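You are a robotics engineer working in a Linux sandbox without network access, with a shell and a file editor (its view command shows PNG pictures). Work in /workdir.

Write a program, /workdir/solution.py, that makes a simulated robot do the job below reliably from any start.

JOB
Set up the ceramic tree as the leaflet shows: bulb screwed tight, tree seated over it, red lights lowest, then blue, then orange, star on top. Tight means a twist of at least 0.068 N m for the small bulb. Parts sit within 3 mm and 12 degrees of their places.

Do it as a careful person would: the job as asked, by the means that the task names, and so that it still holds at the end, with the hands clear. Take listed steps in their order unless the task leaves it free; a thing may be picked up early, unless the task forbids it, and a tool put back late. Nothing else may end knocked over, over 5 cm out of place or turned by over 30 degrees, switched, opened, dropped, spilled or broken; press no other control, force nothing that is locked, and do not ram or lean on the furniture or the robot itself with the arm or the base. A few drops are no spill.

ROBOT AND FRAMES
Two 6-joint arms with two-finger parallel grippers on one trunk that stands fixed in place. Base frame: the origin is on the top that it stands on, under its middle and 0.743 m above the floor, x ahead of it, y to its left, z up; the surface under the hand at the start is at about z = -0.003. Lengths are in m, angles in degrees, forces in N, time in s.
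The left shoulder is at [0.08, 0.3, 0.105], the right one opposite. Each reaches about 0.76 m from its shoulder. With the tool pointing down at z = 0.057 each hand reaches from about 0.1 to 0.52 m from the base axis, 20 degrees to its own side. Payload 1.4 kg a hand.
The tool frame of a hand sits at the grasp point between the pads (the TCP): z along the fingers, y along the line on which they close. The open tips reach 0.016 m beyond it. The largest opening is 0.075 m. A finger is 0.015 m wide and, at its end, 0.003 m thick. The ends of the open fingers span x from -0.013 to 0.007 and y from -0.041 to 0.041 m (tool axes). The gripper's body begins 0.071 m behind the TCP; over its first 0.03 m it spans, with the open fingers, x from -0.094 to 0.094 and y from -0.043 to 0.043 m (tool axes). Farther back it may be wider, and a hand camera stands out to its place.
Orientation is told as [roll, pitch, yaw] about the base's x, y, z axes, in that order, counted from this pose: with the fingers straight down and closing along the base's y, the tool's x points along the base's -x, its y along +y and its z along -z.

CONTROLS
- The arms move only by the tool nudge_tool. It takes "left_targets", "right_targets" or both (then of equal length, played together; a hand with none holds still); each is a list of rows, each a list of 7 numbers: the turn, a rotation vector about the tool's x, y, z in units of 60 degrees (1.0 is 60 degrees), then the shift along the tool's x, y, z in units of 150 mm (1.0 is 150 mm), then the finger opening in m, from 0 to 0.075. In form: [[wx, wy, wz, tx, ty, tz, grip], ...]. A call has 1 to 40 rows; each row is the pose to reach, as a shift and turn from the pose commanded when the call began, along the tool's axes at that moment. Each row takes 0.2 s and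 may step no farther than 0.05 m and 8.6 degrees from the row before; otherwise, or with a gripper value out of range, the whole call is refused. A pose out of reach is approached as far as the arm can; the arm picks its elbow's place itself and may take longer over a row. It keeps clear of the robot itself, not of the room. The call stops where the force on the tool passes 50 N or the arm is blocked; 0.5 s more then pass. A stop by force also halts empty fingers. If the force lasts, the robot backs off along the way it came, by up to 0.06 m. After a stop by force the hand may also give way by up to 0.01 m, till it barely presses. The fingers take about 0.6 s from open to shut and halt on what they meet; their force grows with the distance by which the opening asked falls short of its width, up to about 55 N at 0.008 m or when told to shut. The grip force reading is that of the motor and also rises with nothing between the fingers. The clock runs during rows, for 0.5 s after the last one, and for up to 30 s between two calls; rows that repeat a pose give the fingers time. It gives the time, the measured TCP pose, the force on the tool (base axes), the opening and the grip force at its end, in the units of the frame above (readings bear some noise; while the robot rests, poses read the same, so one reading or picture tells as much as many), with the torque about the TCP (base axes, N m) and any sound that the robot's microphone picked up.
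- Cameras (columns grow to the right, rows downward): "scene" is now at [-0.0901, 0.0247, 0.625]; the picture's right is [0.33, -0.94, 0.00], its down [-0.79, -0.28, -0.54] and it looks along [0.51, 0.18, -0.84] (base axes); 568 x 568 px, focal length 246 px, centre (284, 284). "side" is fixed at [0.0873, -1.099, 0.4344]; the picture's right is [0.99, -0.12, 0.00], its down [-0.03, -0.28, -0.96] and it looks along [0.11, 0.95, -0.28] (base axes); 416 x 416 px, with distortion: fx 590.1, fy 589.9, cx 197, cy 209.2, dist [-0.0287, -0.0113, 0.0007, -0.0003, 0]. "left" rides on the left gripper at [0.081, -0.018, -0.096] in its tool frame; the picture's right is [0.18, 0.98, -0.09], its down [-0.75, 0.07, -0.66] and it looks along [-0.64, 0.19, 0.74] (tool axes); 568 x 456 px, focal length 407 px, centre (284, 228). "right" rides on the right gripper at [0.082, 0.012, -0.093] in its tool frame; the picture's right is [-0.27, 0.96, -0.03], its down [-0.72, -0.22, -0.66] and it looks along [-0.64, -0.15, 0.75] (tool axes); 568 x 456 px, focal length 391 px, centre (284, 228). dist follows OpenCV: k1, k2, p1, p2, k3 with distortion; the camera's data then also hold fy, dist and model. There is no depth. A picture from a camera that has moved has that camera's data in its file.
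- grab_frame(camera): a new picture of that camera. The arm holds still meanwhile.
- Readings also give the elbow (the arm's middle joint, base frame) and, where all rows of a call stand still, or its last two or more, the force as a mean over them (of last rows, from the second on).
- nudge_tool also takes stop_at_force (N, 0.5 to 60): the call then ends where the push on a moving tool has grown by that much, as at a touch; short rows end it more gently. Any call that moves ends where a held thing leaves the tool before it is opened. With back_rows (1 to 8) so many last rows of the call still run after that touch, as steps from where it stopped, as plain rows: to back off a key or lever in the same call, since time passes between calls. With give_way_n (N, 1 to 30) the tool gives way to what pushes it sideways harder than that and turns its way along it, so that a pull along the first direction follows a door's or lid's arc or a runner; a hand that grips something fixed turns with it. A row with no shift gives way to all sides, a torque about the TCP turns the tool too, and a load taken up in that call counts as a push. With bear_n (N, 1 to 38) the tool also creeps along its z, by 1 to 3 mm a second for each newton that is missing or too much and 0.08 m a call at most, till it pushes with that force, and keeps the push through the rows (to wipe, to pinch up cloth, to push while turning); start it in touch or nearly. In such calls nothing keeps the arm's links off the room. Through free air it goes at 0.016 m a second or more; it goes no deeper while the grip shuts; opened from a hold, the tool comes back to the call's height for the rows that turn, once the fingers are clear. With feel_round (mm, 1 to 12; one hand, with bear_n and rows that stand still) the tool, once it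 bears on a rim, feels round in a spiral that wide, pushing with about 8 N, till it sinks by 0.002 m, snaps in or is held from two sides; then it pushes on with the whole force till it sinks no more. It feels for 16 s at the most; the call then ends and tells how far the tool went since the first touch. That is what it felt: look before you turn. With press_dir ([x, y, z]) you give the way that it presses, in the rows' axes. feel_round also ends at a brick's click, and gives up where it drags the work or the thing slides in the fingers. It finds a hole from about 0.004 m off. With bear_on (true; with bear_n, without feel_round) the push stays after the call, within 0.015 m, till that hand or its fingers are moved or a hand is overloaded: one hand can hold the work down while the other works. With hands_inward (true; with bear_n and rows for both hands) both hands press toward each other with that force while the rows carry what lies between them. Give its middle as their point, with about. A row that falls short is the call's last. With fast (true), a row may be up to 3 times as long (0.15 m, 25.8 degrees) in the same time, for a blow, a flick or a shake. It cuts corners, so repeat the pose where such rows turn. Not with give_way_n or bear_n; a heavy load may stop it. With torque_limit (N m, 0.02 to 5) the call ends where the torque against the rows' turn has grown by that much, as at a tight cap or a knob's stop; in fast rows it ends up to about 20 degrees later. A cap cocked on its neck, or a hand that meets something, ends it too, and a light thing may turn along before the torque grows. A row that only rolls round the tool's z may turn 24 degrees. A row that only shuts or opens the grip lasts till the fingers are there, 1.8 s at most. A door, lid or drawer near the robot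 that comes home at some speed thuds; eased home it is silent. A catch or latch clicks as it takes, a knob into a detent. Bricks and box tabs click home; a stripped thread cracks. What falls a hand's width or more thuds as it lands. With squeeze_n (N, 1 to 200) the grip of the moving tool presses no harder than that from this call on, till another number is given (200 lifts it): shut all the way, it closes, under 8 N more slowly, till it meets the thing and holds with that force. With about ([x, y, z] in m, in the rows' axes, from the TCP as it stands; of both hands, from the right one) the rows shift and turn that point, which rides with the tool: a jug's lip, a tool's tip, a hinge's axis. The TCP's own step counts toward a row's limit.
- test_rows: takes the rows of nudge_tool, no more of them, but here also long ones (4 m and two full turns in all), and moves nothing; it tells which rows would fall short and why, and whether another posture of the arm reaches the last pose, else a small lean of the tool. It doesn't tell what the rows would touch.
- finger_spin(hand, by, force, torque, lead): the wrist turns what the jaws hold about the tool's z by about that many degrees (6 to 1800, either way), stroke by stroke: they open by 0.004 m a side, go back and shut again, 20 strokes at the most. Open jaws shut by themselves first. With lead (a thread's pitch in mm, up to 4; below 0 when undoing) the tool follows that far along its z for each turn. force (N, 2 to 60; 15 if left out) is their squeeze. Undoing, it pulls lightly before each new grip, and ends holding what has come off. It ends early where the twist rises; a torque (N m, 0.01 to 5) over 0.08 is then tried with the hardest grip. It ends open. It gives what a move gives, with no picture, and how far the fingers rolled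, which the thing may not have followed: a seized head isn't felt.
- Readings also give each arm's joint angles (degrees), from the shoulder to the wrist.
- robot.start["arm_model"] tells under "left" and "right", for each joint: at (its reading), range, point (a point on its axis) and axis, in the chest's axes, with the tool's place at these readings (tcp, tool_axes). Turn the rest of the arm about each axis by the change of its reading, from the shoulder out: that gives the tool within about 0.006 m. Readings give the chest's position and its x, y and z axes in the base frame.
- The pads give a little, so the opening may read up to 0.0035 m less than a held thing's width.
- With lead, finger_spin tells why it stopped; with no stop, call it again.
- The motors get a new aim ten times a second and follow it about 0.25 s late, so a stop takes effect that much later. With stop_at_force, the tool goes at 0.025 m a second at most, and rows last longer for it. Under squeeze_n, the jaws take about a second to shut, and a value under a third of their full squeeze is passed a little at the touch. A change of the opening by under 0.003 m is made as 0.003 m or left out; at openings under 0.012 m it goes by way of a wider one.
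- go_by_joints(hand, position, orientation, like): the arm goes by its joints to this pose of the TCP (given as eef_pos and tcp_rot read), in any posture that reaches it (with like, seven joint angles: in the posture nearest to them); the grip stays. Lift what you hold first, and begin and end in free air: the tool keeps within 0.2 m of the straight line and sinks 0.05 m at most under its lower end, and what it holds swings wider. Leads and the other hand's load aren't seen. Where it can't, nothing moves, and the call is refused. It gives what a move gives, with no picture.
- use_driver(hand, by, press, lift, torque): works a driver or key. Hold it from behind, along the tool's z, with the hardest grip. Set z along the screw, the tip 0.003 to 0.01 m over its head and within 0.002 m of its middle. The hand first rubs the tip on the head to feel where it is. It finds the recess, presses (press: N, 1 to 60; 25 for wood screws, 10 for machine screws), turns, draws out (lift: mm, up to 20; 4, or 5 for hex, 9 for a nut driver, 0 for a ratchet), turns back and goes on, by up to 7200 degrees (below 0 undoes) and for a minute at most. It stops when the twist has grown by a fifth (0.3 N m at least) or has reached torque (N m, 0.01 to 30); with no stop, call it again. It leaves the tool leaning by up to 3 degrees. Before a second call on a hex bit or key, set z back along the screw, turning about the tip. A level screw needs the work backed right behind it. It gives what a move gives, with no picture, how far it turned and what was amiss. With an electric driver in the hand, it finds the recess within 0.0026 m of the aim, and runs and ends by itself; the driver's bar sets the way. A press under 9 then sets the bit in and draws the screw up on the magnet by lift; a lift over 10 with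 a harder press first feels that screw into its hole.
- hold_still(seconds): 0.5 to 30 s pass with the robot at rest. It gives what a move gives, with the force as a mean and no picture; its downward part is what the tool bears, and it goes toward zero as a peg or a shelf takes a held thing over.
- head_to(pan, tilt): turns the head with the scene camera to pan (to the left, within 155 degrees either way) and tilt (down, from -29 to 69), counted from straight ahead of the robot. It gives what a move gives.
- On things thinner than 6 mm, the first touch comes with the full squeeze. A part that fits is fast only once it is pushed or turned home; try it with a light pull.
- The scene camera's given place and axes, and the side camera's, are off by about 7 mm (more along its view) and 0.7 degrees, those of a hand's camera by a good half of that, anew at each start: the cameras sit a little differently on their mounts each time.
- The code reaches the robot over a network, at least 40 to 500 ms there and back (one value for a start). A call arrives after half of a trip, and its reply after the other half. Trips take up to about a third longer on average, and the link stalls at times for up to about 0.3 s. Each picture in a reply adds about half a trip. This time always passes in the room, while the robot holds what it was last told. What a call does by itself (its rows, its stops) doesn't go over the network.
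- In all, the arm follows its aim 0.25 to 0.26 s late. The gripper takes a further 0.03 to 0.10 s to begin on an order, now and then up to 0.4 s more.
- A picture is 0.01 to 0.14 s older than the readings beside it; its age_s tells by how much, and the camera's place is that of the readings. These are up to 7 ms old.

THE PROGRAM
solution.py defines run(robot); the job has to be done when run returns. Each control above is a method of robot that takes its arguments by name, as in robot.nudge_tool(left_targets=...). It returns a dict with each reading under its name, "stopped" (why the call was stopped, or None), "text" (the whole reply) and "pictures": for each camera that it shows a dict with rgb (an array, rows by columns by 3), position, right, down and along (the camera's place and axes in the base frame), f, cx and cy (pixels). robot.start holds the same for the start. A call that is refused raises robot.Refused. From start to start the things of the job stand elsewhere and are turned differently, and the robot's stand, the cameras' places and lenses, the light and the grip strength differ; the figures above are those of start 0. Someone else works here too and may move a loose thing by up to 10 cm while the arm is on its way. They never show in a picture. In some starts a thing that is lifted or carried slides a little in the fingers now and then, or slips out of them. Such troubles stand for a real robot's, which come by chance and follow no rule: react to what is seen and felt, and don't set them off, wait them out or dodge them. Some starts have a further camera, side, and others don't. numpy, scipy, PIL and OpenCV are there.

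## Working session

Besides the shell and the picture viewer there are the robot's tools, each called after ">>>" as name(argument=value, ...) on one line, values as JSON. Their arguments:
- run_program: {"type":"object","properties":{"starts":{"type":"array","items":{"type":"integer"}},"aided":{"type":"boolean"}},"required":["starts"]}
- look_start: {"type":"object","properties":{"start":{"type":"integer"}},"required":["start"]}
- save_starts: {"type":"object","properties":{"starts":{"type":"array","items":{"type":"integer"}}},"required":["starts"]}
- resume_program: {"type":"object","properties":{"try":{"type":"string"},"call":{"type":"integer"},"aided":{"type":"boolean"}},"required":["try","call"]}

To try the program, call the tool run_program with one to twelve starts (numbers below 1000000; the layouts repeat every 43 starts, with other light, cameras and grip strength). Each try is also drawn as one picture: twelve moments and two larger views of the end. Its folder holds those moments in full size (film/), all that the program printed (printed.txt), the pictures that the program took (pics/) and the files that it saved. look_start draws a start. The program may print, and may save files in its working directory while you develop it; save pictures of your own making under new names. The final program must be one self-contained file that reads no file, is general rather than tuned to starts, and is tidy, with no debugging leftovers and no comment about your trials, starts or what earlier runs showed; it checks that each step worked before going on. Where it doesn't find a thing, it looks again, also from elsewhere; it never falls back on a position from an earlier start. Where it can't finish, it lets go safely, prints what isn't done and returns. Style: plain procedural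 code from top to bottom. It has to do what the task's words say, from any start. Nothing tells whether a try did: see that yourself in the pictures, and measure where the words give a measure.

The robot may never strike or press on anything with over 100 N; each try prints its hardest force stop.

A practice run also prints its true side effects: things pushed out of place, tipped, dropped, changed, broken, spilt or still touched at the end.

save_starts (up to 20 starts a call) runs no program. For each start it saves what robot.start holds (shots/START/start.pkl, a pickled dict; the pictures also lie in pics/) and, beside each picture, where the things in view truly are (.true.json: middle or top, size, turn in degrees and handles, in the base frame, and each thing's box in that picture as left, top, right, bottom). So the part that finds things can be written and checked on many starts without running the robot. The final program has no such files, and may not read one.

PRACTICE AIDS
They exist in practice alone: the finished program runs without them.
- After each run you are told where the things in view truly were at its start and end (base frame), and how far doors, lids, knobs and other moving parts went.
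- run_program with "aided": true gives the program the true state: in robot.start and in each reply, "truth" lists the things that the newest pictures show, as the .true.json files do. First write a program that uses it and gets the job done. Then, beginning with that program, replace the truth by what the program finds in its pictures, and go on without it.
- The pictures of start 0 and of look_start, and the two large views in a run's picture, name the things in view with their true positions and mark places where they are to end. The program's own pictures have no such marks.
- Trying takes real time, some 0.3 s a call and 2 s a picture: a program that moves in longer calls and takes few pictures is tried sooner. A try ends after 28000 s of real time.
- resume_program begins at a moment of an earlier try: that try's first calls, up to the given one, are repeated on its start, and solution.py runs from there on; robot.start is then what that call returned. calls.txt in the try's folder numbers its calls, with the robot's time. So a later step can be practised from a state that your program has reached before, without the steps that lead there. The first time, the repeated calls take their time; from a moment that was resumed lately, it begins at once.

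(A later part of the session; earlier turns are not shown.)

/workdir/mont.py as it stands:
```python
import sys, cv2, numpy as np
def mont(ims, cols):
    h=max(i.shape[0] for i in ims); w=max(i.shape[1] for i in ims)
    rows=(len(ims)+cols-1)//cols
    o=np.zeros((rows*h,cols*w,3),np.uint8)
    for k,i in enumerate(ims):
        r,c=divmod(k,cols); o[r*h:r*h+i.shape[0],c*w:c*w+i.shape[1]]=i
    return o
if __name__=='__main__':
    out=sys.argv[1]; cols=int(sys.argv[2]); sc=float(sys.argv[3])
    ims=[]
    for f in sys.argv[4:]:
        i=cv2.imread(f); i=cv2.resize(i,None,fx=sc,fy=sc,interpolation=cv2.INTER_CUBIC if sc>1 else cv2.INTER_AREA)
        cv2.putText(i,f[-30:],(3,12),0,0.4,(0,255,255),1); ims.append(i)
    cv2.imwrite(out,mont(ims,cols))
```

>>> run_program(starts=[1,2,4,5,7,8,13,15,21,23])

```text
start 1: the program ran to its end; ended at 1739 s after 938 calls; force stops 0; side effects: none; picture: runs/021_start1/film.png
truly, at the start (base frame, m): tree base middle [0.301, 0.197, 0.013], turned 24.0 degrees; ceramic tree middle [0.214, 0.405, 0.081], turned 19.0 degrees; peg light middle [0.401, 0.048, 0.011], turned 60.0 degrees; peg light middle [0.422, -0.114, 0.011], turned 80.0 degrees; peg light middle [0.392, -0.119, 0.011], turned 48.0 degrees; peg light middle [0.304, -0.141, 0.011], turned -146.0 degrees; peg light middle [0.191, 0.006, 0.011], turned 124.0 degrees; peg light middle [0.412, -0.003, 0.011], turned 10.0 degrees; peg light middle [0.348, 0.062, 0.011], turned 21.0 degrees; peg light middle [0.268, -0.115, 0.015], turned 86.0 degrees; peg light middle [0.259, -0.076, 0.015], turned 146.0 degrees; peg light middle [0.345, -0.136, 0.011], turned -103.0 degrees; peg light middle [0.225, 0.034, 0.011], turned -13.0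 degrees; peg light middle [0.423, -0.046, 0.011], turned 44.0 degrees; star middle [0.386, -0.048, 0.027], turned 146.0 degrees; small bulb middle [0.292, 0.052, 0.002], turned -29.0 degrees
truly, at the end (base frame, m): tree base middle [0.3, 0.198, 0.013], turned 24.0 degrees; ceramic tree middle [0.301, 0.197, 0.11], turned -66.0 degrees; peg light middle [0.365, 0.173, 0.047], turned -148.0 degrees; peg light middle [0.325, 0.261, 0.047], turned 44.0 degrees; peg light middle [0.238, 0.222, 0.047], turned 48.0 degrees; peg light middle [0.277, 0.133, 0.047], turned 177.0 degrees; peg light middle [0.25, 0.175, 0.09], turned -31.0 degrees; peg light middle [0.279, 0.247, 0.09], turned -34.0 degrees; peg light middle [0.323, 0.147, 0.09], turned 30.0 degrees; peg light middle [0.351, 0.219, 0.09], turned 89.0 degrees; peg light middle [0.338, 0.183, 0.134], turned -115.0 degrees; peg light middle [0.287, 0.159, 0.134], turned -138.0 degrees; peg light middle [0.263, 0.212, 0.134], turned 40.0 degrees; peg light middle [0.315, 0.235, 0.134], turned 156.0 degrees; star middle [0.301, 0.197, 0.219], turned 115.0 degrees; small bulb middle [0.3, 0.198, 0.047], turned -17.0 degrees
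Mishap: the orange does not go into its place
The tree is set up.

start 2: the program ran to its end; ended at 948 s after 526 calls; force stops 0; side effects: tree blue2 is still touched; picture: runs/021_start2/film.png
truly, at the start (base frame, m): tree base middle [0.291, 0.012, 0.017], turned 98.0 degrees; ceramic tree middle [0.191, 0.14, 0.088], turned 90.0 degrees; peg light middle [0.367, -0.207, 0.02], turned 14.0 degrees; peg light middle [0.438, -0.131, 0.015], turned 165.0 degrees; peg light middle [0.359, -0.166, 0.02], turned -154.0 degrees; peg light middle [0.343, -0.297, 0.02], turned 7.0 degrees; peg light middle [0.319, -0.141, 0.015], turned -78.0 degrees; peg light middle [0.277, -0.183, 0.02], turned -57.0 degrees; peg light middle [0.415, -0.343, 0.002], turned 10.0 degrees; peg light middle [0.231, -0.166, 0.015], turned -178.0 degrees; peg light middle [0.302, -0.305, 0.02], turned 43.0 degrees; peg light middle [0.326, -0.216, 0.02], turned 22.0 degrees; peg light middle [0.318, -0.175, 0.02], turned 123.0 degrees; peg light middle [0.349, -0.333, 0.015], turned 4.0 degrees; star middle [0.425, -0.238, 0.031], turned -106.0 degrees; small bulb middle [0.408, -0.156, 0.026], turned -73.0 degrees
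truly, at the end (base frame, m): tree base middle [0.291, 0.013, 0.017], turned 95.0 degrees; ceramic tree middle [0.292, 0.012, 0.117], turned 94.0 degrees; peg light middle [0.338, 0.065, 0.052], turned -72.0 degrees; peg light middle [0.246, -0.041, 0.052], turned -145.0 degrees; peg light middle [0.345, -0.034, 0.052], turned 135.0 degrees; peg light middle [0.238, 0.058, 0.052], turned 101.0 degrees; peg light middle [0.319, -0.141, 0.015], turned -78.0 degrees; peg light middle [0.235, 0.008, 0.097], turned 31.0 degrees; peg light middle [0.357, 0.015, 0.132], turned -126.0 degrees; peg light middle [0.287, 0.068, 0.097], turned 126.0 degrees; peg light middle [0.303, -0.305, 0.02], turned 43.0 degrees; peg light middle [0.327, -0.215, 0.02], turned 22.0 degrees; peg light middle [0.318, -0.174, 0.02], turned 123.0 degrees; peg light middle [0.349, -0.333, 0.015], turned 4.0 degrees; star middle [0.425, -0.237, 0.031], turned -106.0 degrees; small bulb middle [0.291, 0.013, 0.052], turned 113.0 degrees
OTHER[hand], hand) if eye == hand or S.arm[eye].busy]
            ~~~~^^^^^^^^^^^^
  File "solution.py", line 1483, in look
    if view.shown[thing] is False and thing.fit.worth > -0.17:
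                                      ^^^^^^^^^^^^^^^
AttributeError: 'NoneType' object has no attribute 'worth'

start 4: the program ran to its end; ended at 2155 s after 1239 calls; force stops 0; side effects: none; picture: runs/021_start4/film.png
truly, at the start (base frame, m): tree base middle [0.29, 0.067, 0.017], turned 16.0 degrees; ceramic tree middle [0.325, 0.265, 0.085], turned 172.0 degrees; peg light middle [0.184, -0.099, 0.02], turned 83.0 degrees; peg light middle [0.214, -0.184, 0.02], turned 83.0 degrees; peg light middle [0.259, -0.149, 0.02], turned 83.0 degrees; peg light middle [0.145, -0.248, 0.015], turned 61.0 degrees; peg light middle [0.179, -0.139, 0.02], turned 83.0 degrees; peg light middle [0.221, -0.26, 0.015], turned 18.0 degrees; peg light middle [0.147, -0.081, 0.015], turned -132.0 degrees; peg light middle [0.174, -0.179, 0.02], turned 83.0 degrees; peg light middle [0.181, -0.259, 0.015], turned 113.0 degrees; peg light middle [0.219, -0.144, 0.02], turned 83.0 degrees; peg light middle [0.348, -0.129, 0.015], turned -175.0 degrees; peg light middle [0.254, -0.189, 0.02], turned 83.0 degrees; star middle [0.302, -0.194, 0.031], turned -97.0 degrees; small bulb middle [0.312, -0.115, 0.026], turned 83.0 degrees
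truly, at the end (base frame, m): tree base middle [0.29, 0.067, 0.017], turned 16.0 degrees; ceramic tree middle [0.289, 0.067, 0.114], turned 107.0 degrees; peg light middle [0.258, 0.007, 0.051], turned 122.0 degrees; peg light middle [0.321, 0.127, 0.051], turned 61.0 degrees; peg light middle [0.23, 0.099, 0.051], turned -133.0 degrees; peg light middle [0.349, 0.035, 0.051], turned 25.0 degrees; peg light middle [0.341, 0.083, 0.094], turned -59.0 degrees; peg light middle [0.305, 0.015, 0.094], turned -107.0 degrees; peg light middle [0.273, 0.119, 0.094], turned 144.0 degrees; peg light middle [0.238, 0.051, 0.094], turned -30.0 degrees; peg light middle [0.325, 0.048, 0.137], turned -85.0 degrees; peg light middle [0.214, -0.299, 0.015], turned 54.0 degrees; peg light middle [0.271, 0.032, 0.137], turned -91.0 degrees; peg light middle [0.254, 0.086, 0.137], turned 99.0 degrees; star middle [0.315, -0.201, 0.031], turned -100.0 degrees; small bulb middle [0.29, 0.067, 0.051], turned -89.0 degrees
Mishap: the right arm was stopped on its way
Mishap: the fingers don't get round the orange
Mishap: the fingers don't get round the orange
Mishap: the orange is not seen where it was
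Mishap: the fingers don't get round the orange
Mishap: the fingers don't get round the orange
Mishap: the fingers don't get round the orange
Mishap: the fingers don't get round the orange
Mishap: the fingers don't get round the orange
Mishap: the fingers don't get round the orange
Mishap: the fingers don't get round the orange
Mishap: the fingers don't get round the orange
Mishap: the fingers don't get round the orange
Mishap: the fingers don't get round the orange
Mishap: the fingers don't get round the orange
Mishap: the orange does not go into its place
Mishap: the orange does not go into its place
Not done: 1 x orange not in place, 1 x star not in place

start 5: the program ran to its end; ended at 1466 s after 993 calls; force stops 0; side effects: none; picture: runs/021_start5/film.png
truly, at the start (base frame, m): tree base middle [0.298, 0.104, 0.021], turned 35.0 degrees; ceramic tree middle [0.23, 0.386, 0.095], turned -27.0 degrees; peg light middle [0.267, -0.095, 0.024], turned 72.0 degrees; peg light middle [0.347, -0.233, 0.005], turned -172.0 degrees; peg light middle [0.187, -0.047, 0.005], turned -76.0 degrees; peg light middle [0.452, -0.236, 0.005], turned 9.0 degrees; peg light middle [0.261, -0.051, 0.024], turned -176.0 degrees; peg light middle [0.29, 0.018, 0.005], turned -169.0 degrees; peg light middle [0.36, -0.126, 0.024], turned 155.0 degrees; peg light middle [0.273, -0.138, 0.024], turned 112.0 degrees; peg light middle [0.334, 0.007, 0.018], turned 48.0 degrees; peg light middle [0.311, -0.089, 0.024], turned 43.0 degrees; peg light middle [0.408, -0.238, 0.005], turned 11.0 degrees; peg light middle [0.366, -0.17, 0.024], turned 179.0 degrees; star middle [0.413, -0.119, 0.036], turned -23.0 degrees; small bulb middle [0.401, -0.032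, 0.031], turned -129.0 degrees
truly, at the end (base frame, m): tree base middle [0.297, 0.104, 0.021], turned 35.0 degrees; ceramic tree middle [0.298, 0.105, 0.127], turned -143.0 degrees; peg light middle [0.371, 0.094, 0.058], turned -93.0 degrees; peg light middle [0.225, 0.116, 0.058], turned -58.0 degrees; peg light middle [0.309, 0.179, 0.058], turned -142.0 degrees; peg light middle [0.287, 0.031, 0.058], turned -163.0 degrees; peg light middle [0.333, 0.057, 0.105], turned -57.0 degrees; peg light middle [0.25, 0.07, 0.105], turned 149.0 degrees; peg light middle [0.262, 0.153, 0.105], turned 49.0 degrees; peg light middle [0.346, 0.141, 0.105], turned 14.0 degrees; peg light middle [0.304, 0.148, 0.153], turned -89.0 degrees; peg light middle [0.255, 0.111, 0.153], turned 94.0 degrees; peg light middle [0.342, 0.099, 0.153], turned 130.0 degrees; peg light middle [0.291, 0.061, 0.153], turned -33.0 degrees; star middle [0.298, 0.105, 0.245], turned -54.0 degrees; small bulb middle [0.297, 0.104, 0.058], turned -26.0 degrees
The tree is set up.

start 7: the program ran to its end; ended at 904 s after 480 calls; force stops 0; side effects: none; picture: runs/021_start7/film.png
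truly, at the start (base frame, m): tree base middle [0.361, 0.168, 0.019], turned 125.0 degrees; ceramic tree middle [0.308, 0.36, 0.089], turned -103.0 degrees; peg light middle [0.209, -0.051, 0.022], turned -126.0 degrees; peg light middle [0.249, -0.062, 0.022], turned 66.0 degrees; peg light middle [0.384, -0.049, 0.017], turned 49.0 degrees; peg light middle [0.219, -0.012, 0.022], turned 76.0 degrees; peg light middle [0.234, -0.134, 0.017], turned -19.0 degrees; peg light middle [0.229, 0.028, 0.022], turned 93.0 degrees; peg light middle [0.221, 0.065, 0.017], turned 137.0 degrees; peg light middle [0.281, -0.152, 0.017], turned -4.0 degrees; peg light middle [0.323, -0.17, 0.004], turned 164.0 degrees; star middle [0.337, -0.084, 0.033], turned -62.0 degrees; small bulb middle [0.357, -0.004, 0.028], turned 152.0 degrees; tree leaflet middle [0.61, 0.206, 0.13], turned -110.0 degrees; air freshener can middle [0.501, -0.089, 0.106], turned -10.0 degrees; peg board middle [0.274, -0.047, 0.006], turned -104.0 degrees
truly, at the end (base frame, m): tree base middle [0.361, 0.168, 0.019], turned 125.0 degrees; ceramic tree middle [0.36, 0.167, 0.118], turned -144.0 degrees; peg light middle [0.371, 0.236, 0.054], turned -18.0 degrees; peg light middle [0.386, -0.025, 0.004], turned 165.0 degrees; peg light middle [0.292, 0.178, 0.054], turned 178.0 degrees; peg light middle [0.219, -0.012, 0.022], turned 76.0 degrees; peg light middle [0.304, 0.044, 0.017], turned -174.0 degrees; peg light middle [0.234, -0.134, 0.017], turned -19.0 degrees; peg light middle [0.229, 0.027, 0.022], turned 93.0 degrees; peg light middle [0.366, -0.113, 0.017], turned 168.0 degrees; peg light middle [0.221, 0.065, 0.017], turned 137.0 degrees; peg light middle [0.281, -0.152, 0.017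], turned -4.0 degrees; peg light middle [0.323, -0.17, 0.004], turned 164.0 degrees; star middle [0.337, -0.084, 0.033], turned -62.0 degrees; small bulb middle [0.361, 0.168, 0.054], turned 51.0 degrees
Mishap: the red is not seen where it was
Mishap: no way was found to take the red to its place
Mishap: no way was found to take the red to its place
Mishap: no way was found to take the red to its place
Mishap: no way was found to take the red to its place
Mishap: no way was found to take the red to its place
Mishap: no way was found to take the red to its place
Mishap: no way was found to take the red to its place
Mishap: no way was found to take the red to its place
Not done: 1 x red not in place, 4 x blue not in place, 4 x orange not in place, 1 x star not in place

start 8: the program ran to its end; ended at 1463 s after 948 calls; force stops 0; side effects: none; picture: runs/021_start8/film.png
truly, at the start (base frame, m): tree base middle [0.259, 0.216, 0.013], turned -63.0 degrees; ceramic tree middle [0.28, 0.43, 0.085], turned 27.0 degrees; peg light middle [0.303, 0.038, 0.011], turned 32.0 degrees; peg light middle [0.209, -0.107, 0.016], turned -95.0 degrees; peg light middle [0.244, -0.149, 0.011], turned 94.0 degrees; peg light middle [0.184, -0.017, 0.016], turned -107.0 degrees; peg light middle [0.167, -0.099, 0.016], turned -135.0 degrees; peg light middle [0.211, 0.058, 0.011], turned -89.0 degrees; peg light middle [0.25, -0.116, 0.016], turned 164.0 degrees; peg light middle [0.266, 0.044, 0.011], turned -135.0 degrees; peg light middle [0.217, -0.066, 0.016], turned -112.0 degrees; peg light middle [0.337, -0.1, 0.011], turned -3.0 degrees; peg light middle [0.302, -0.163, 0.011], turned 144.0 degrees; peg light middle [0.181, 0.065,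 0.011], turned -48.0 degrees; star middle [0.308, -0.085, 0.027], turned -87.0 degrees; small bulb middle [0.371, 0.007, 0.001], turned -33.0 degrees
truly, at the end (base frame, m): tree base middle [0.259, 0.216, 0.013], turned -63.0 degrees; ceramic tree middle [0.259, 0.217, 0.115], turned -63.0 degrees; peg light middle [0.192, 0.24, 0.049], turned -157.0 degrees; peg light middle [0.281, 0.285, 0.049], turned -173.0 degrees; peg light middle [0.237, 0.15, 0.049], turned 91.0 degrees; peg light middle [0.327, 0.195, 0.049], turned -126.0 degrees; peg light middle [0.285, 0.167, 0.094], turned -117.0 degrees; peg light middle [0.234, 0.268, 0.094], turned 95.0 degrees; peg light middle [0.31, 0.243, 0.094], turned 18.0 degrees; peg light middle [0.208, 0.192, 0.094], turned -152.0 degrees; peg light middle [0.273, 0.257, 0.139], turned -73.0 degrees; peg light middle [0.299, 0.205, 0.139], turned 17.0 degrees; peg light middle [0.246, 0.177, 0.139], turned 164.0 degrees; peg light middle [0.219, 0.231, 0.139], turned 32.0 degrees; star middle [0.259, 0.217, 0.228], turned -68.0 degrees; small bulb middle [0.259, 0.216, 0.049], turned 158.0 degrees
Mishap: the orange is not seen where it was
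Mishap: the orange does not go into its place
The tree is set up.

start 13: the program ran to its end; ended at 1560 s after 994 calls; force stops 0; side effects: none; picture: runs/021_start13/film.png
truly, at the start (base frame, m): tree base middle [0.368, 0.068, 0.014], turned -175.0 degrees; ceramic tree middle [0.278, 0.275, 0.084], turned 92.0 degrees; peg light middle [0.261, -0.012, 0.012], turned 50.0 degrees; peg light middle [0.277, -0.052, 0.017], turned 89.0 degrees; peg light middle [0.377, -0.226, 0.012], turned -170.0 degrees; peg light middle [0.311, -0.218, 0.012], turned 116.0 degrees; peg light middle [0.304, -0.139, 0.017], turned -66.0 degrees; peg light middle [0.264, -0.133, 0.017], turned -41.0 degrees; peg light middle [0.298, -0.18, 0.017], turned 176.0 degrees; peg light middle [0.317, -0.058, 0.017], turned 20.0 degrees; peg light middle [0.197, -0.2, 0.012], turned -37.0 degrees; peg light middle [0.225, -0.01, 0.012], turned -120.0 degrees; peg light middle [0.223, -0.126, 0.017], turned -117.0 degrees; peg light middle [0.23, -0.086, 0.017], turned -13.0 degrees; star middle [0.354, -0.147, 0.028], turned -90.0 degrees; small bulb middle [0.399, -0.07, 0.003], turned 132.0 degrees
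truly, at the end (base frame, m): tree base middle [0.369, 0.068, 0.014], turned -177.0 degrees; ceramic tree middle [0.369, 0.069, 0.113], turned 91.0 degrees; peg light middle [0.319, 0.116, 0.049], turned 98.0 degrees; peg light middle [0.417, 0.119, 0.049], turned -37.0 degrees; peg light middle [0.321, 0.018, 0.049], turned 87.0 degrees; peg light middle [0.367, 0.124, 0.093], turned -148.0 degrees; peg light middle [0.425, 0.07, 0.093], turned -22.0 degrees; peg light middle [0.37, 0.013, 0.093], turned -101.0 degrees; peg light middle [0.314, 0.068, 0.093], turned 15.0 degrees; peg light middle [0.398, 0.04, 0.137], turned -21.0 degrees; peg light middle [0.339, 0.098, 0.137], turned -58.0 degrees; peg light middle [0.397, 0.099, 0.137], turned -110.0 degrees; peg light middle [0.341, 0.039, 0.137], turned -102.0 degrees; star middle [0.369, 0.069, 0.224], turned -89.0 degrees; small bulb middle [0.369, 0.068, 0.049], turned 108.0 degrees
Mishap: the red does not go into its place
The tree is set up.

start 15: the program ran to its end; ended at 1318 s after 826 calls; force stops 0; side effects: none; picture: runs/021_start15/film.png
truly, at the start (base frame, m): tree base middle [0.323, 0.182, 0.02], turned -35.0 degrees; ceramic tree middle [0.522, 0.378, 0.089], turned -97.0 degrees; peg light middle [0.271, -0.092, 0.018], turned 5.0 degrees; peg light middle [0.138, -0.063, 0.018], turned 132.0 degrees; peg light middle [0.187, 0.057, 0.023], turned -49.0 degrees; peg light middle [0.154, -0.027, 0.023], turned -20.0 degrees; peg light middle [0.127, 0.003, 0.023], turned 112.0 degrees; peg light middle [0.181, -0.057, 0.023], turned 29.0 degrees; peg light middle [0.111, -0.038, 0.018], turned 31.0 degrees; peg light middle [0.212, -0.031, 0.023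], turned 171.0 degrees; peg light middle [0.157, 0.03, 0.023], turned -152.0 degrees; peg light middle [0.288, 0.061, 0.018], turned -175.0 degrees; peg light middle [0.201, 0.126, 0.018], turned 162.0 degrees; peg light middle [0.242, -0.003, 0.023], turned -150.0 degrees; star middle [0.245, -0.067, 0.034], turned -58.0 degrees; small bulb middle [0.346, -0.003, 0.009], turned -12.0 degrees
truly, at the end (base frame, m): tree base middle [0.322, 0.183, 0.02], turned -36.0 degrees; ceramic tree middle [0.322, 0.183, 0.118], turned -126.0 degrees; peg light middle [0.312, 0.251, 0.055], turned -67.0 degrees; peg light middle [0.332, 0.115, 0.055], turned -173.0 degrees; peg light middle [0.39, 0.193, 0.055], turned 42.0 degrees; peg light middle [0.254, 0.173, 0.055], turned 162.0 degrees; peg light middle [0.289, 0.139, 0.099], turned 75.0 degrees; peg light middle [0.355, 0.227, 0.099], turned -90.0 degrees; peg light middle [0.366, 0.15, 0.099], turned -21.0 degrees; peg light middle [0.277, 0.216, 0.099], turned 25.0 degrees; peg light middle [0.281, 0.177, 0.142], turned -99.0 degrees; peg light middle [0.315, 0.224, 0.142], turned -70.0 degrees; peg light middle [0.362, 0.189, 0.142], turned -130.0 degrees; peg light middle [0.328, 0.143, 0.142], turned -79.0 degrees; star middle [0.321, 0.183, 0.228], turned -38.0 degrees; small bulb middle [0.322, 0.183, 0.055], turned -57.0 degrees
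The tree is set up.

start 21: the program ran to its end; ended at 2713 s after 1592 calls; force stops 0; side effects: none; picture: runs/021_start21/film.png
truly, at the start (base frame, m): tree base middle [0.265, 0.322, 0.011], turned -166.0 degrees; ceramic tree middle [0.146, 0.487, 0.081], turned 71.0 degrees; peg light middle [0.267, 0.126, 0.014], turned 4.0 degrees; peg light middle [0.236, 0.077, 0.014], turned 131.0 degrees; peg light middle [0.316, 0.095, 0.014], turned -123.0 degrees; peg light middle [0.294, 0.006, 0.014], turned -120.0 degrees; peg light middle [0.285, 0.046, 0.014], turned -76.0 degrees; peg light middle [0.227, 0.117, 0.014], turned 108.0 degrees; peg light middle [0.334, 0.015, 0.014], turned 35.0 degrees; peg light middle [0.41, 0.065, 0.009], turned 115.0 degrees; peg light middle [0.329, -0.023, 0.009], turned 140.0 degrees; peg light middle [0.194, 0.143, 0.009], turned -141.0 degrees; peg light middle [0.278, 0.163, 0.009], turned -2.0 degrees; peg light middle [0.33, 0.203, -0.004], turned -166.0 degrees; star middle [0.374, 0.066, 0.025], turned 90.0 degrees; small bulb middle [0.391, 0.155, 0.0], turned -32.0 degrees
truly, at the end (base frame, m): tree base middle [0.265, 0.323, 0.011], turned -165.0 degrees; ceramic tree middle [0.266, 0.322, 0.11], turned 14.0 degrees; peg light middle [0.302, 0.382, 0.046], turned 64.0 degrees; peg light middle [0.231, 0.263, 0.046], turned -157.0 degrees; peg light middle [0.206, 0.358, 0.046], turned -161.0 degrees; peg light middle [0.326, 0.287, 0.046], turned -15.0 degrees; peg light middle [0.32, 0.335, 0.09], turned 19.0 degrees; peg light middle [0.252, 0.376, 0.09], turned -81.0 degrees; peg light middle [0.279, 0.268, 0.09], turned 30.0 degrees; peg light middle [0.212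, 0.308, 0.09], turned -18.0 degrees; peg light middle [0.231, 0.343, 0.134], turned -168.0 degrees; peg light middle [0.301, 0.301, 0.134], turned -80.0 degrees; peg light middle [0.287, 0.357, 0.134], turned 141.0 degrees; peg light middle [0.245, 0.287, 0.134], turned 92.0 degrees; star middle [0.266, 0.322, 0.221], turned -166.0 degrees; small bulb middle [0.265, 0.323, 0.046], turned -107.0 degrees
Mishap: the bulb has moved
Mishap: the tree is not seen where it was
Mishap: the orange does not go into its place
Mishap: the orange does not go into its place
Mishap: the orange does not go into its place
Mishap: the orange does not go into its place
Mishap: the orange does not go into its place
Mishap: the orange does not go into its place
Mishap: the orange does not go into its place
Mishap: the orange does not go into its place
Mishap: the orange does not go into its place
Mishap: the orange does not go into its place
Mishap: the orange does not go into its place
Mishap: the orange does not go into its place
Mishap: the orange does not go into its place
The tree is set up.

start 23: the program ran to its end; ended at 4189 s after 1980 calls; force stops 0; side effects: tree star was dropped, not set down; picture: runs/021_start23/film.png
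truly, at the start (base frame, m): tree base middle [0.35, 0.136, 0.018], turned -17.0 degrees; ceramic tree middle [0.268, 0.368, 0.086], turned -59.0 degrees; peg light middle [0.361, -0.163, 0.016], turned 44.0 degrees; peg light middle [0.245, -0.115, 0.021], turned -32.0 degrees; peg light middle [0.278, -0.161, 0.021], turned -53.0 degrees; peg light middle [0.304, -0.205, 0.016], turned -26.0 degrees; peg light middle [0.263, -0.003, 0.016], turned -69.0 degrees; peg light middle [0.199, -0.147, 0.021], turned -16.0 degrees; peg light middle [0.292, -0.082, 0.021], turned -44.0 degrees; peg light middle [0.206, -0.108, 0.021], turned 82.0 degrees; peg light middle [0.259, -0.036, 0.021], turned -117.0 degrees; peg light middle [0.379, -0.021, 0.016], turned 10.0 degrees; peg light middle [0.301, -0.01, 0.016], turned -132.0 degrees; peg light middle [0.338, -0.207, 0.016], turned -140.0 degrees; star middle [0.333, -0.13, 0.032], turned -149.0 degrees; small bulb middle [0.227, -0.194, 0.008], turned -152.0 degrees
truly, at the end (base frame, m): tree base middle [0.35, 0.136, 0.018], turned -17.0 degrees; ceramic tree middle [0.349, 0.137, 0.115], turned -108.0 degrees; peg light middle [0.289, 0.105, 0.052], turned -108.0 degrees; peg light middle [0.41, 0.167, 0.052], turned -28.0 degrees; peg light middle [0.319, 0.197, 0.052], turned -46.0 degrees; peg light middle [0.381, 0.076, 0.052], turned 16.0 degrees; peg light middle [0.298, 0.153, 0.095], turned 0.0 degrees; peg light middle [0.333, 0.085, 0.095], turned -26.0 degrees; peg light middle [0.402, 0.119, 0.095], turned 18.0 degrees; peg light middle [0.367, 0.188, 0.095], turned 134.0 degrees; peg light middle [0.385, 0.154, 0.138], turned 135.0 degrees; peg light middle [0.699, 0.432, 0.004], turned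 -165.0 degrees; peg light middle [0.314, 0.118, 0.138], turned 34.0 degrees; peg light middle [0.332, 0.172, 0.138], turned 66.0 degrees; star middle [0.439, 0.157, 0.003], turned 92.0 degrees; small bulb middle [0.35, 0.136, 0.052], turned 76.0 degrees
Mishap: no way was found to take the star to its place
Mishap: no way was found to take the star to its place
Mishap: the orange is not seen where it was
Mishap: the orange is not seen where it was
Mishap: no way was found to take the orange to its place
Not done: 1 x orange not in place, 1 x star not in place
```

```bash
cd /workdir; cp -r src src_021; sed -n '/^def track/,/^def keep_view/p' src/f_world.py; grep -v -E 'SNAP|stroke|      ' runs/021_start7/log.txt | sed -n '/put tree/,$p' | cut -c1-130 | head -70
```

```text
def track(view, thing, extras=(0.0,)):
    """True if the picture shows the thing about where it was believed to be; None if it could not show it.

    Each further extra doubt is taken up only if the picture then fits clearly better."""
    thing.fit = fit = match(view, thing, extras[0])
    if fit is None:
        return None
    handicap = 0.1 + 3 / fit.edges.weight.sum()
    for extra in extras[1:]:
        wider = match(view, thing, extra) if fit.worth < 0.3 - handicap else None
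        if wider is not None and wider.worth > max(fit.worth + handicap, handicap - 0.1):
            thing.fit = fit = wider
    S.fits.append((thing.kind, fit))  # DEV
    if fit.worth > 0:
        unsettle(thing, fit.extra)
        learn_from_fit(fit.slopes, fit, fit.slack)
    return bool(fit.worth > 0)


def find_fingers(hand):
    """Measures how the hand's camera sits, from the fingers in its picture."""
    view = take_picture(hand)
    poses = inv(mount_of(hand, with_changes()))
    slopes = pose_slopes(poses)
    fit = fit_shape(view, hand_shape(S.arm[hand].opening), poses[0], slopes @ S.P @ slopes.T + doubt_of(0.2, 0.05))
    if fit is None or fit.share < 0.7:
        return False
    learn_from_fit(slopes, fit, doubt_of(0.25, 0.15))
    return True

291 456s p81 put tree [0.7,-0.2,-0.4,0.1,0.1,0.5]
291 456s p81 move red 6 left ('red', 1) cost 0.805 lean 10
305 485s p85 take red 6 miss [-1.0,0.9,-0.4,0.3,1.1,-0.3]
306 488s p85   width 11.6 12.2 force 22.7
316 505s p89   bring red 15 [-0.5,-0.3,0.5] slip [-0.4,-0.9,0.1,0.8,0.5,0.4] [-0.3,1.3,0.5] 
318 506s p90   bring red 8 [0.1,-0.3,-0.8] slip [-0.3,-0.9,0.1,0.8,0.5,0.4] [0.8,0.3,1.7] 
320 508s p91   bring red 1.5 [0.2,-0.0,-0.6] slip [-0.3,-1.0,0.1,0.7,0.5,0.5] [0.7,0.0,0.7] 
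325 515s p93 put red [1.7,0.9,-0.1,1.3,-2.9,0.4]
325 515s p93 move red 4 left ('red', 2) cost 1.24 lean -40
337 538s p97 take red 4 miss [-0.2,0.2,0.8,0.4,0.2,-0.8]
338 540s p97   width 12.2 12.2 force 20.8
353 562s p105   bring red 15 [0.0,-0.2,-0.4] slip [-1.6,0.2,0.2,0.0,-1.6,-0.7] [0.2,0.6,1.0] 
356 564s p107   bring red 8 [-0.1,0.2,-0.7] slip [-1.6,0.2,0.2,0.0,-1.6,-0.7] [-1.5,-0.5,1.3] 
359 566s p109   bring red 1.5 [0.4,-0.3,-0.5] slip [-1.6,0.3,0.2,0.0,-1.6,-0.8] [0.5,-0.7,0.7] 
366 574s p113 put red [0.0,-0.0,-0.1,1.0,-0.1,-0.0]
366 574s p113 move red 7 left ('red', 0) cost 1.47 lean 0
377 595s p117 take red 7 miss [0.5,0.2,-0.5,0.2,-0.3,-0.0]
378 597s p117   width 11.6 12.2 force 22.9
389 613s p121   bring red 15 [0.5,0.5,0.1] slip [0.8,0.2,0.2,0.7,-0.6,-0.2] [2.4,-0.2,-0.3] 
393 617s p122   bring red 8 [-0.4,-0.3,-2.0] slip [0.8,0.2,0.2,0.6,-0.7,-0.3] [-1.0,0.8,1.1] 
395 619s p123   bring red 1.5 [-0.2,-0.1,-1.0] slip [0.8,0.2,0.3,0.7,-0.8,-0.3] [-1.4,0.1,0.0] 
400 626s p125 put red [1.0,1.8,-0.0,2.5,-2.3,-1.2]
400 626s p125 move red 5 right ('red', 3) cost 3.04 lean -40
413 645s p129 TROUBLE the red is not seen where it was
424 672s p132 check_on red 5 0 3
424 672s p132 lost red 5
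431 690s p134 found red 36 5.14 [True, True] [381.0,-42.8,3.8] tilt 91
431 690s p134 lost red 36
431 690s p134 TROUBLE no way was found to take the red to its place
440 727s p137 found red 41 4.58 [True, True, None] [381.0,-42.9,3.4] tilt 90
440 727s p137 lost red 41
440 727s p137 TROUBLE no way was found to take the red to its place
451 771s p141 found red 56 2.81 [True, None, None, True] [381.2,-43.0,3.0] tilt 89
451 771s p141 lost red 56
451 771s p141 TROUBLE no way was found to take the red to its place
456 793s p143 found red 57 4.52 [True, True] [381.5,-43.0,3.3] tilt 90
456 793s p143 lost red 57
456 793s p143 TROUBLE no way was found to take the red to its place
460 812s p145 found red 58 2.47 [True, True] [381.2,-43.2,3.7] tilt 91
460 812s p145 lost red 58
460 812s p145 TROUBLE no way was found to take the red to its place
464 831s p147 found red 59 2.57 [True, True] [381.2,-43.1,3.6] tilt 91
464 831s p147 lost red 59
464 831s p147 TROUBLE no way was found to take the red to its place
471 856s p150 found red 64 2.56 [True, True, True] [381.3,-43.0,3.9] tilt 91
471 856s p150 lost red 64
471 856s p150 TROUBLE no way was found to take the red to its place
478 886s p153 found red 70 4.61 [True, True, True] [381.4,-43.2,3.1] tilt 90
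478 886s p153 lost red 70
478 886s p153 TROUBLE no way was found to take the red to its place
480 904s p153   0 base [361.0,169.6,18.4] tilt 0 yaw 35
480 904s p153   1 tree [360.8,168.7,118.0] tilt 0 yaw -54
480 904s p153   2 board [273.3,-47.3,4.9] tilt 0 yaw -104
480 904s p153   4 red [291.9,180.1,53.2] tilt 1 yaw 88
480 904s p153   6 red [371.5,238.2,53.3] tilt 2 yaw 101
480 904s p153   7 red [430.2,158.3,53.4] tilt 4 yaw -33
480 904s p153   8 blue [228.7,28.3,20.5] tilt 1 yaw 0
480 904s p153   9 blue [218.5,-11.8,20.4] tilt 0 yaw 0
480 904s p153   10 blue [304.1,44.4,15.5] tilt 0 yaw -0
480 904s p153   12 orange [220.2,65.8,15.7] tilt 1 yaw 0
480 904s p153   26 bulb [361.1,169.7,52.4] tilt 0 yaw 36
480 904s p153   27 star [337.1,-84.3,31.5] tilt 0 yaw 117
480 904s p153   30 blue [233.4,-133.7,15.3] tilt 0 yaw -0
480 904s p153   31 orange [322.4,-170.4,3.1] tilt 91 yaw -105
480 904s p153   32 orange [280.5,-151.9,15.4] tilt 0 yaw -0
480 904s p153   33 orange [365.8,-113.4,15.4] tilt 0 yaw -0
480 904s p153 size 0.986 table -2.8 real 1138 cpu 195
```

```bash
cd /workdir && python mont.py view/a.png 3 0.55 runs/021_start7/v{116,126,127,128,129,134}.jpg; export OMP_NUM_THREADS=1 OPENBLAS_NUM_THREADS=1;  grep -v -E 'SNAP|stroke|      ' runs/021_start4/log.txt | sed -n '/arm was stopped/,$p' | grep -v -E 'bring|width' | cut -c1-130 | head -70; grep -B3 'arm was stopped' runs/021_start4/log.txt
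```

```text
571 970s p187 TROUBLE the right arm was stopped on its way
581 988s p190 check_on blue 13 0 3
581 988s p190 lost blue 13
586 1000s p192 found blue 43 0 [True, True] [270.4,-203.9,16.2] tilt 91
586 1000s p192 move orange 8 right None cost 0.758 lean 0
595 1029s p196 take orange 8 miss [0.4,0.3,-0.5,0.2,0.5,0.1]
621 1061s p205 put orange [0.4,0.1,-0.5,0.8,-0.3,-0.4]
628 1075s p208 check_on blue 43 0 3
628 1075s p208 lost blue 43
634 1090s p210 found blue 44 0 [True, True] [287.2,-149.0,15.3] tilt 89
634 1090s p210 move blue 44 right None cost 6.26 lean 90
645 1118s p214 take blue 44 miss [0.4,0.4,0.5,-0.3,0.5,0.1]
662 1142s p221 put blue [0.4,-0.3,-1.0,-0.9,-0.6,0.6]
662 1142s p221 move blue 44 right ('blue', 0) cost 1.33 lean -70
676 1164s p225 take blue 44 miss [-0.2,-0.6,-1.0,-0.4,-0.0,0.6]
708 1211s p241 put blue [1.1,0.9,0.0,0.8,-0.5,2.2]
708 1211s p241 move orange 41 right ('orange', 3) cost 0.891 lean -30
720 1242s p245 take orange 41 miss [0.4,0.1,-1.0,0.0,0.3,-0.1]
748 1277s p261 put orange [0.1,0.0,0.1,0.2,1.2,-0.1]
755 1297s p263 check_on blue 15 2 2
755 1297s p263 move orange 8 left ('orange', 1) cost 1.2 lean 10
773 1332s p267 take orange 8 miss [10.4,4.4,-0.5,-1.0,-0.0,1.1]
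773 1332s p267 TROUBLE the fingers don't get round the orange
781 1352s p269 check_on orange 8 2 2
781 1352s p269 move orange 10 left ('orange', 1) cost 1.22 lean 10
798 1385s p273 take orange 10 miss [9.6,2.7,0.5,-1.3,-0.5,1.0]
798 1385s p273 TROUBLE the fingers don't get round the orange
804 1398s p275 check_on orange 10 2 2
804 1398s p275 move orange 21 left ('orange', 2) cost 1.97 lean -40
813 1414s p278 TROUBLE the orange is not seen where it was
824 1442s p281 check_on orange 21 0 3
824 1442s p281 lost orange 21
831 1464s p283 found orange 45 18.3 [True, True] [180.7,-272.9,1.4] tilt 91
831 1464s p283 move orange 45 right ('orange', 0) cost 1.46 lean -70
847 1493s p287 take orange 45 miss [-0.2,-0.4,-1.6,-1.0,-1.1,0.0]
879 1538s p303 put orange [0.2,-0.3,-0.0,0.1,0.4,0.3]
879 1538s p303 move orange 10 left ('orange', 1) cost 1.25 lean 10
897 1572s p307 take orange 10 miss [10.7,2.6,0.5,-0.1,-1.4,1.6]
897 1572s p307 TROUBLE the fingers don't get round the orange
903 1584s p309 check_on orange 10 2 2
903 1584s p309 move orange 8 left ('orange', 1) cost 1.3 lean 10
918 1607s p313 take orange 8 miss [12.1,1.5,2.6,-0.6,-1.4,1.6]
918 1607s p313 TROUBLE the fingers don't get round the orange
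924 1618s p315 check_on orange 8 2 2
924 1618s p315 move orange 8 left ('orange', 2) cost 1.56 lean -30
939 1642s p319 take orange 8 miss [5.3,13.8,-12.9,3.1,1.6,0.7]
939 1642s p319 TROUBLE the fingers don't get round the orange
948 1664s p321 check_on orange 8 2 2
948 1664s p321 move orange 10 left ('orange', 1) cost 1.61 lean -40
963 1687s p325 take orange 10 miss [13.2,4.1,0.5,-0.4,-0.9,0.8]
963 1687s p325 TROUBLE the fingers don't get round the orange
972 1709s p327 check_on orange 10 2 2
972 1709s p327 move orange 8 right ('orange', 2) cost 1.64 lean -40
981 1722s p331 take orange 8 miss [-0.3,-0.3,0.4,0.9,-0.4,0.6]
1011 1761s p347 put orange [-2.0,0.7,0.6,1.4,3.2,3.0]
1011 1761s p347 move orange 10 left ('orange', 1) cost 1.69 lean -40
1029 1794s p351 take orange 10 miss [9.5,1.4,5.1,-0.3,-0.5,1.2]
1029 1794s p351 TROUBLE the fingers don't get round the orange
1035 1805s p353 check_on orange 10 2 2
1035 1805s p353 move orange 10 left ('orange', 1) cost 2.39 lean -40
1050 1826s p357 take orange 10 miss [7.4,2.9,0.3,1.0,0.1,0.3]
1050 1826s p357 TROUBLE the fingers don't get round the orange
1056 1837s p359 check_on orange 10 2 2
1056 1837s p359 move orange 10 left ('orange', 1) cost 2.97 lean -30
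1071 1856s p363 take orange 10 miss [5.8,2.2,-0.4,-2.0,-0.3,0.2]
1071 1856s p363 TROUBLE the fingers don't get round the orange
1077 1869s p365 check_on orange 10 2 2
1077 1869s p365 move orange 10 left ('orange', 1) cost 3.02 lean 20
1093 1894s p369 take orange 10 miss [9.1,2.3,0.6,-0.6,0.2,1.2]
1093 1894s p369 TROUBLE the fingers don't get round the orange
565 959s p186 take blue 13 miss [0.4,0.1,0.5,0.1,-0.3,0.5]
566 962s p186   width 11.4 11.9 force 22.1
570 969s p187 !! nudge_tool stopped in row 9 (right hand): the held thing left the tool; the commanded pose is now the measured one right joints allow a turn about the tool's z of: [210.0, -40.0]|stopped in row 9 (right hand): the held thing left the tool; the commanded pose is now the measured one
571 970s p187 TROUBLE the right arm was stopped on its way
```

View /workdir/view/a.png

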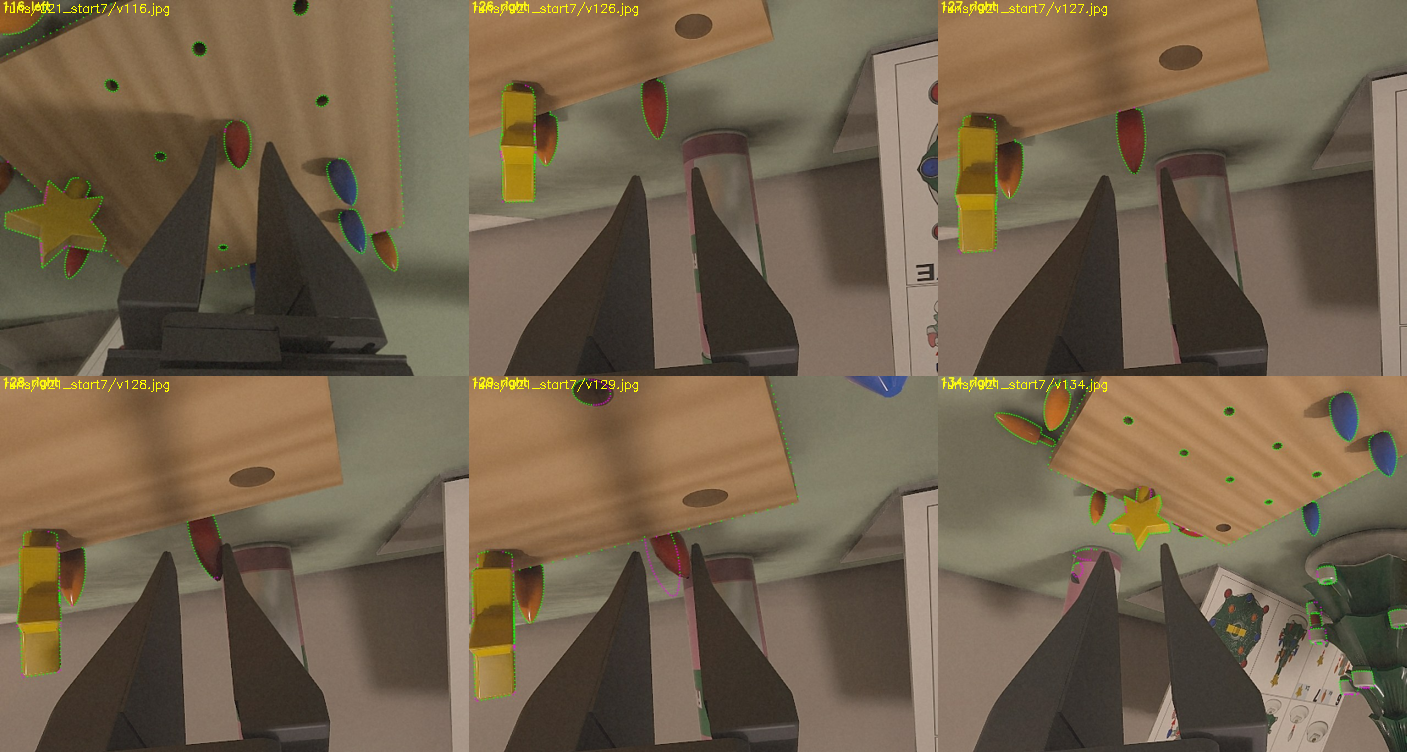

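```bash
cd /workdir && export OMP_NUM_THREADS=1 OPENBLAS_NUM_THREADS=1; cat tt.py; python tt.py 021_start4 757 774; echo; python tt.py 021_start7 404 413;  python mont.py view/a.png 3 0.55 runs/021_start4/v{264,265,266,267,319,325}.jpg
```

```text
# truth at the pictures of a run between two calls: things near a point
from rp import *
d,a,b=sys.argv[1],int(sys.argv[2]),int(sys.argv[3])
st,L=raw(d); k=0; last={}
for i,(n,kw,o) in enumerate(L,1):
    if n=='grab_frame':
        k+=1
        if a<=i<=b:
            out=[]
            for t in o['truth']:
                key=t['name']; c=np.array(t['centre'])
                if any(np.abs(c-x).max()<0.0005 for x in last.get(key,[])): continue
                last.setdefault(key,[]).append(c)
                out.append('%s %s y%s t%s'%(key[-10:],(c*1000).round().astype(int).tolist(),t.get('yaw',t.get('turn')),t.get('tilt')))
            print(i,'p%d'%k,kw['camera'],'; '.join(out))
Traceback (most recent call last):
  File "/workdir/tt.py", line 10, in <module>
    for t in o['truth']:
             ~^^^^^^^^^
KeyError: 'truth'
Traceback (most recent call last):
  File "/workdir/tt.py", line 10, in <module>
    for t in o['truth']:
             ~^^^^^^^^^
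KeyError: 'truth'
```

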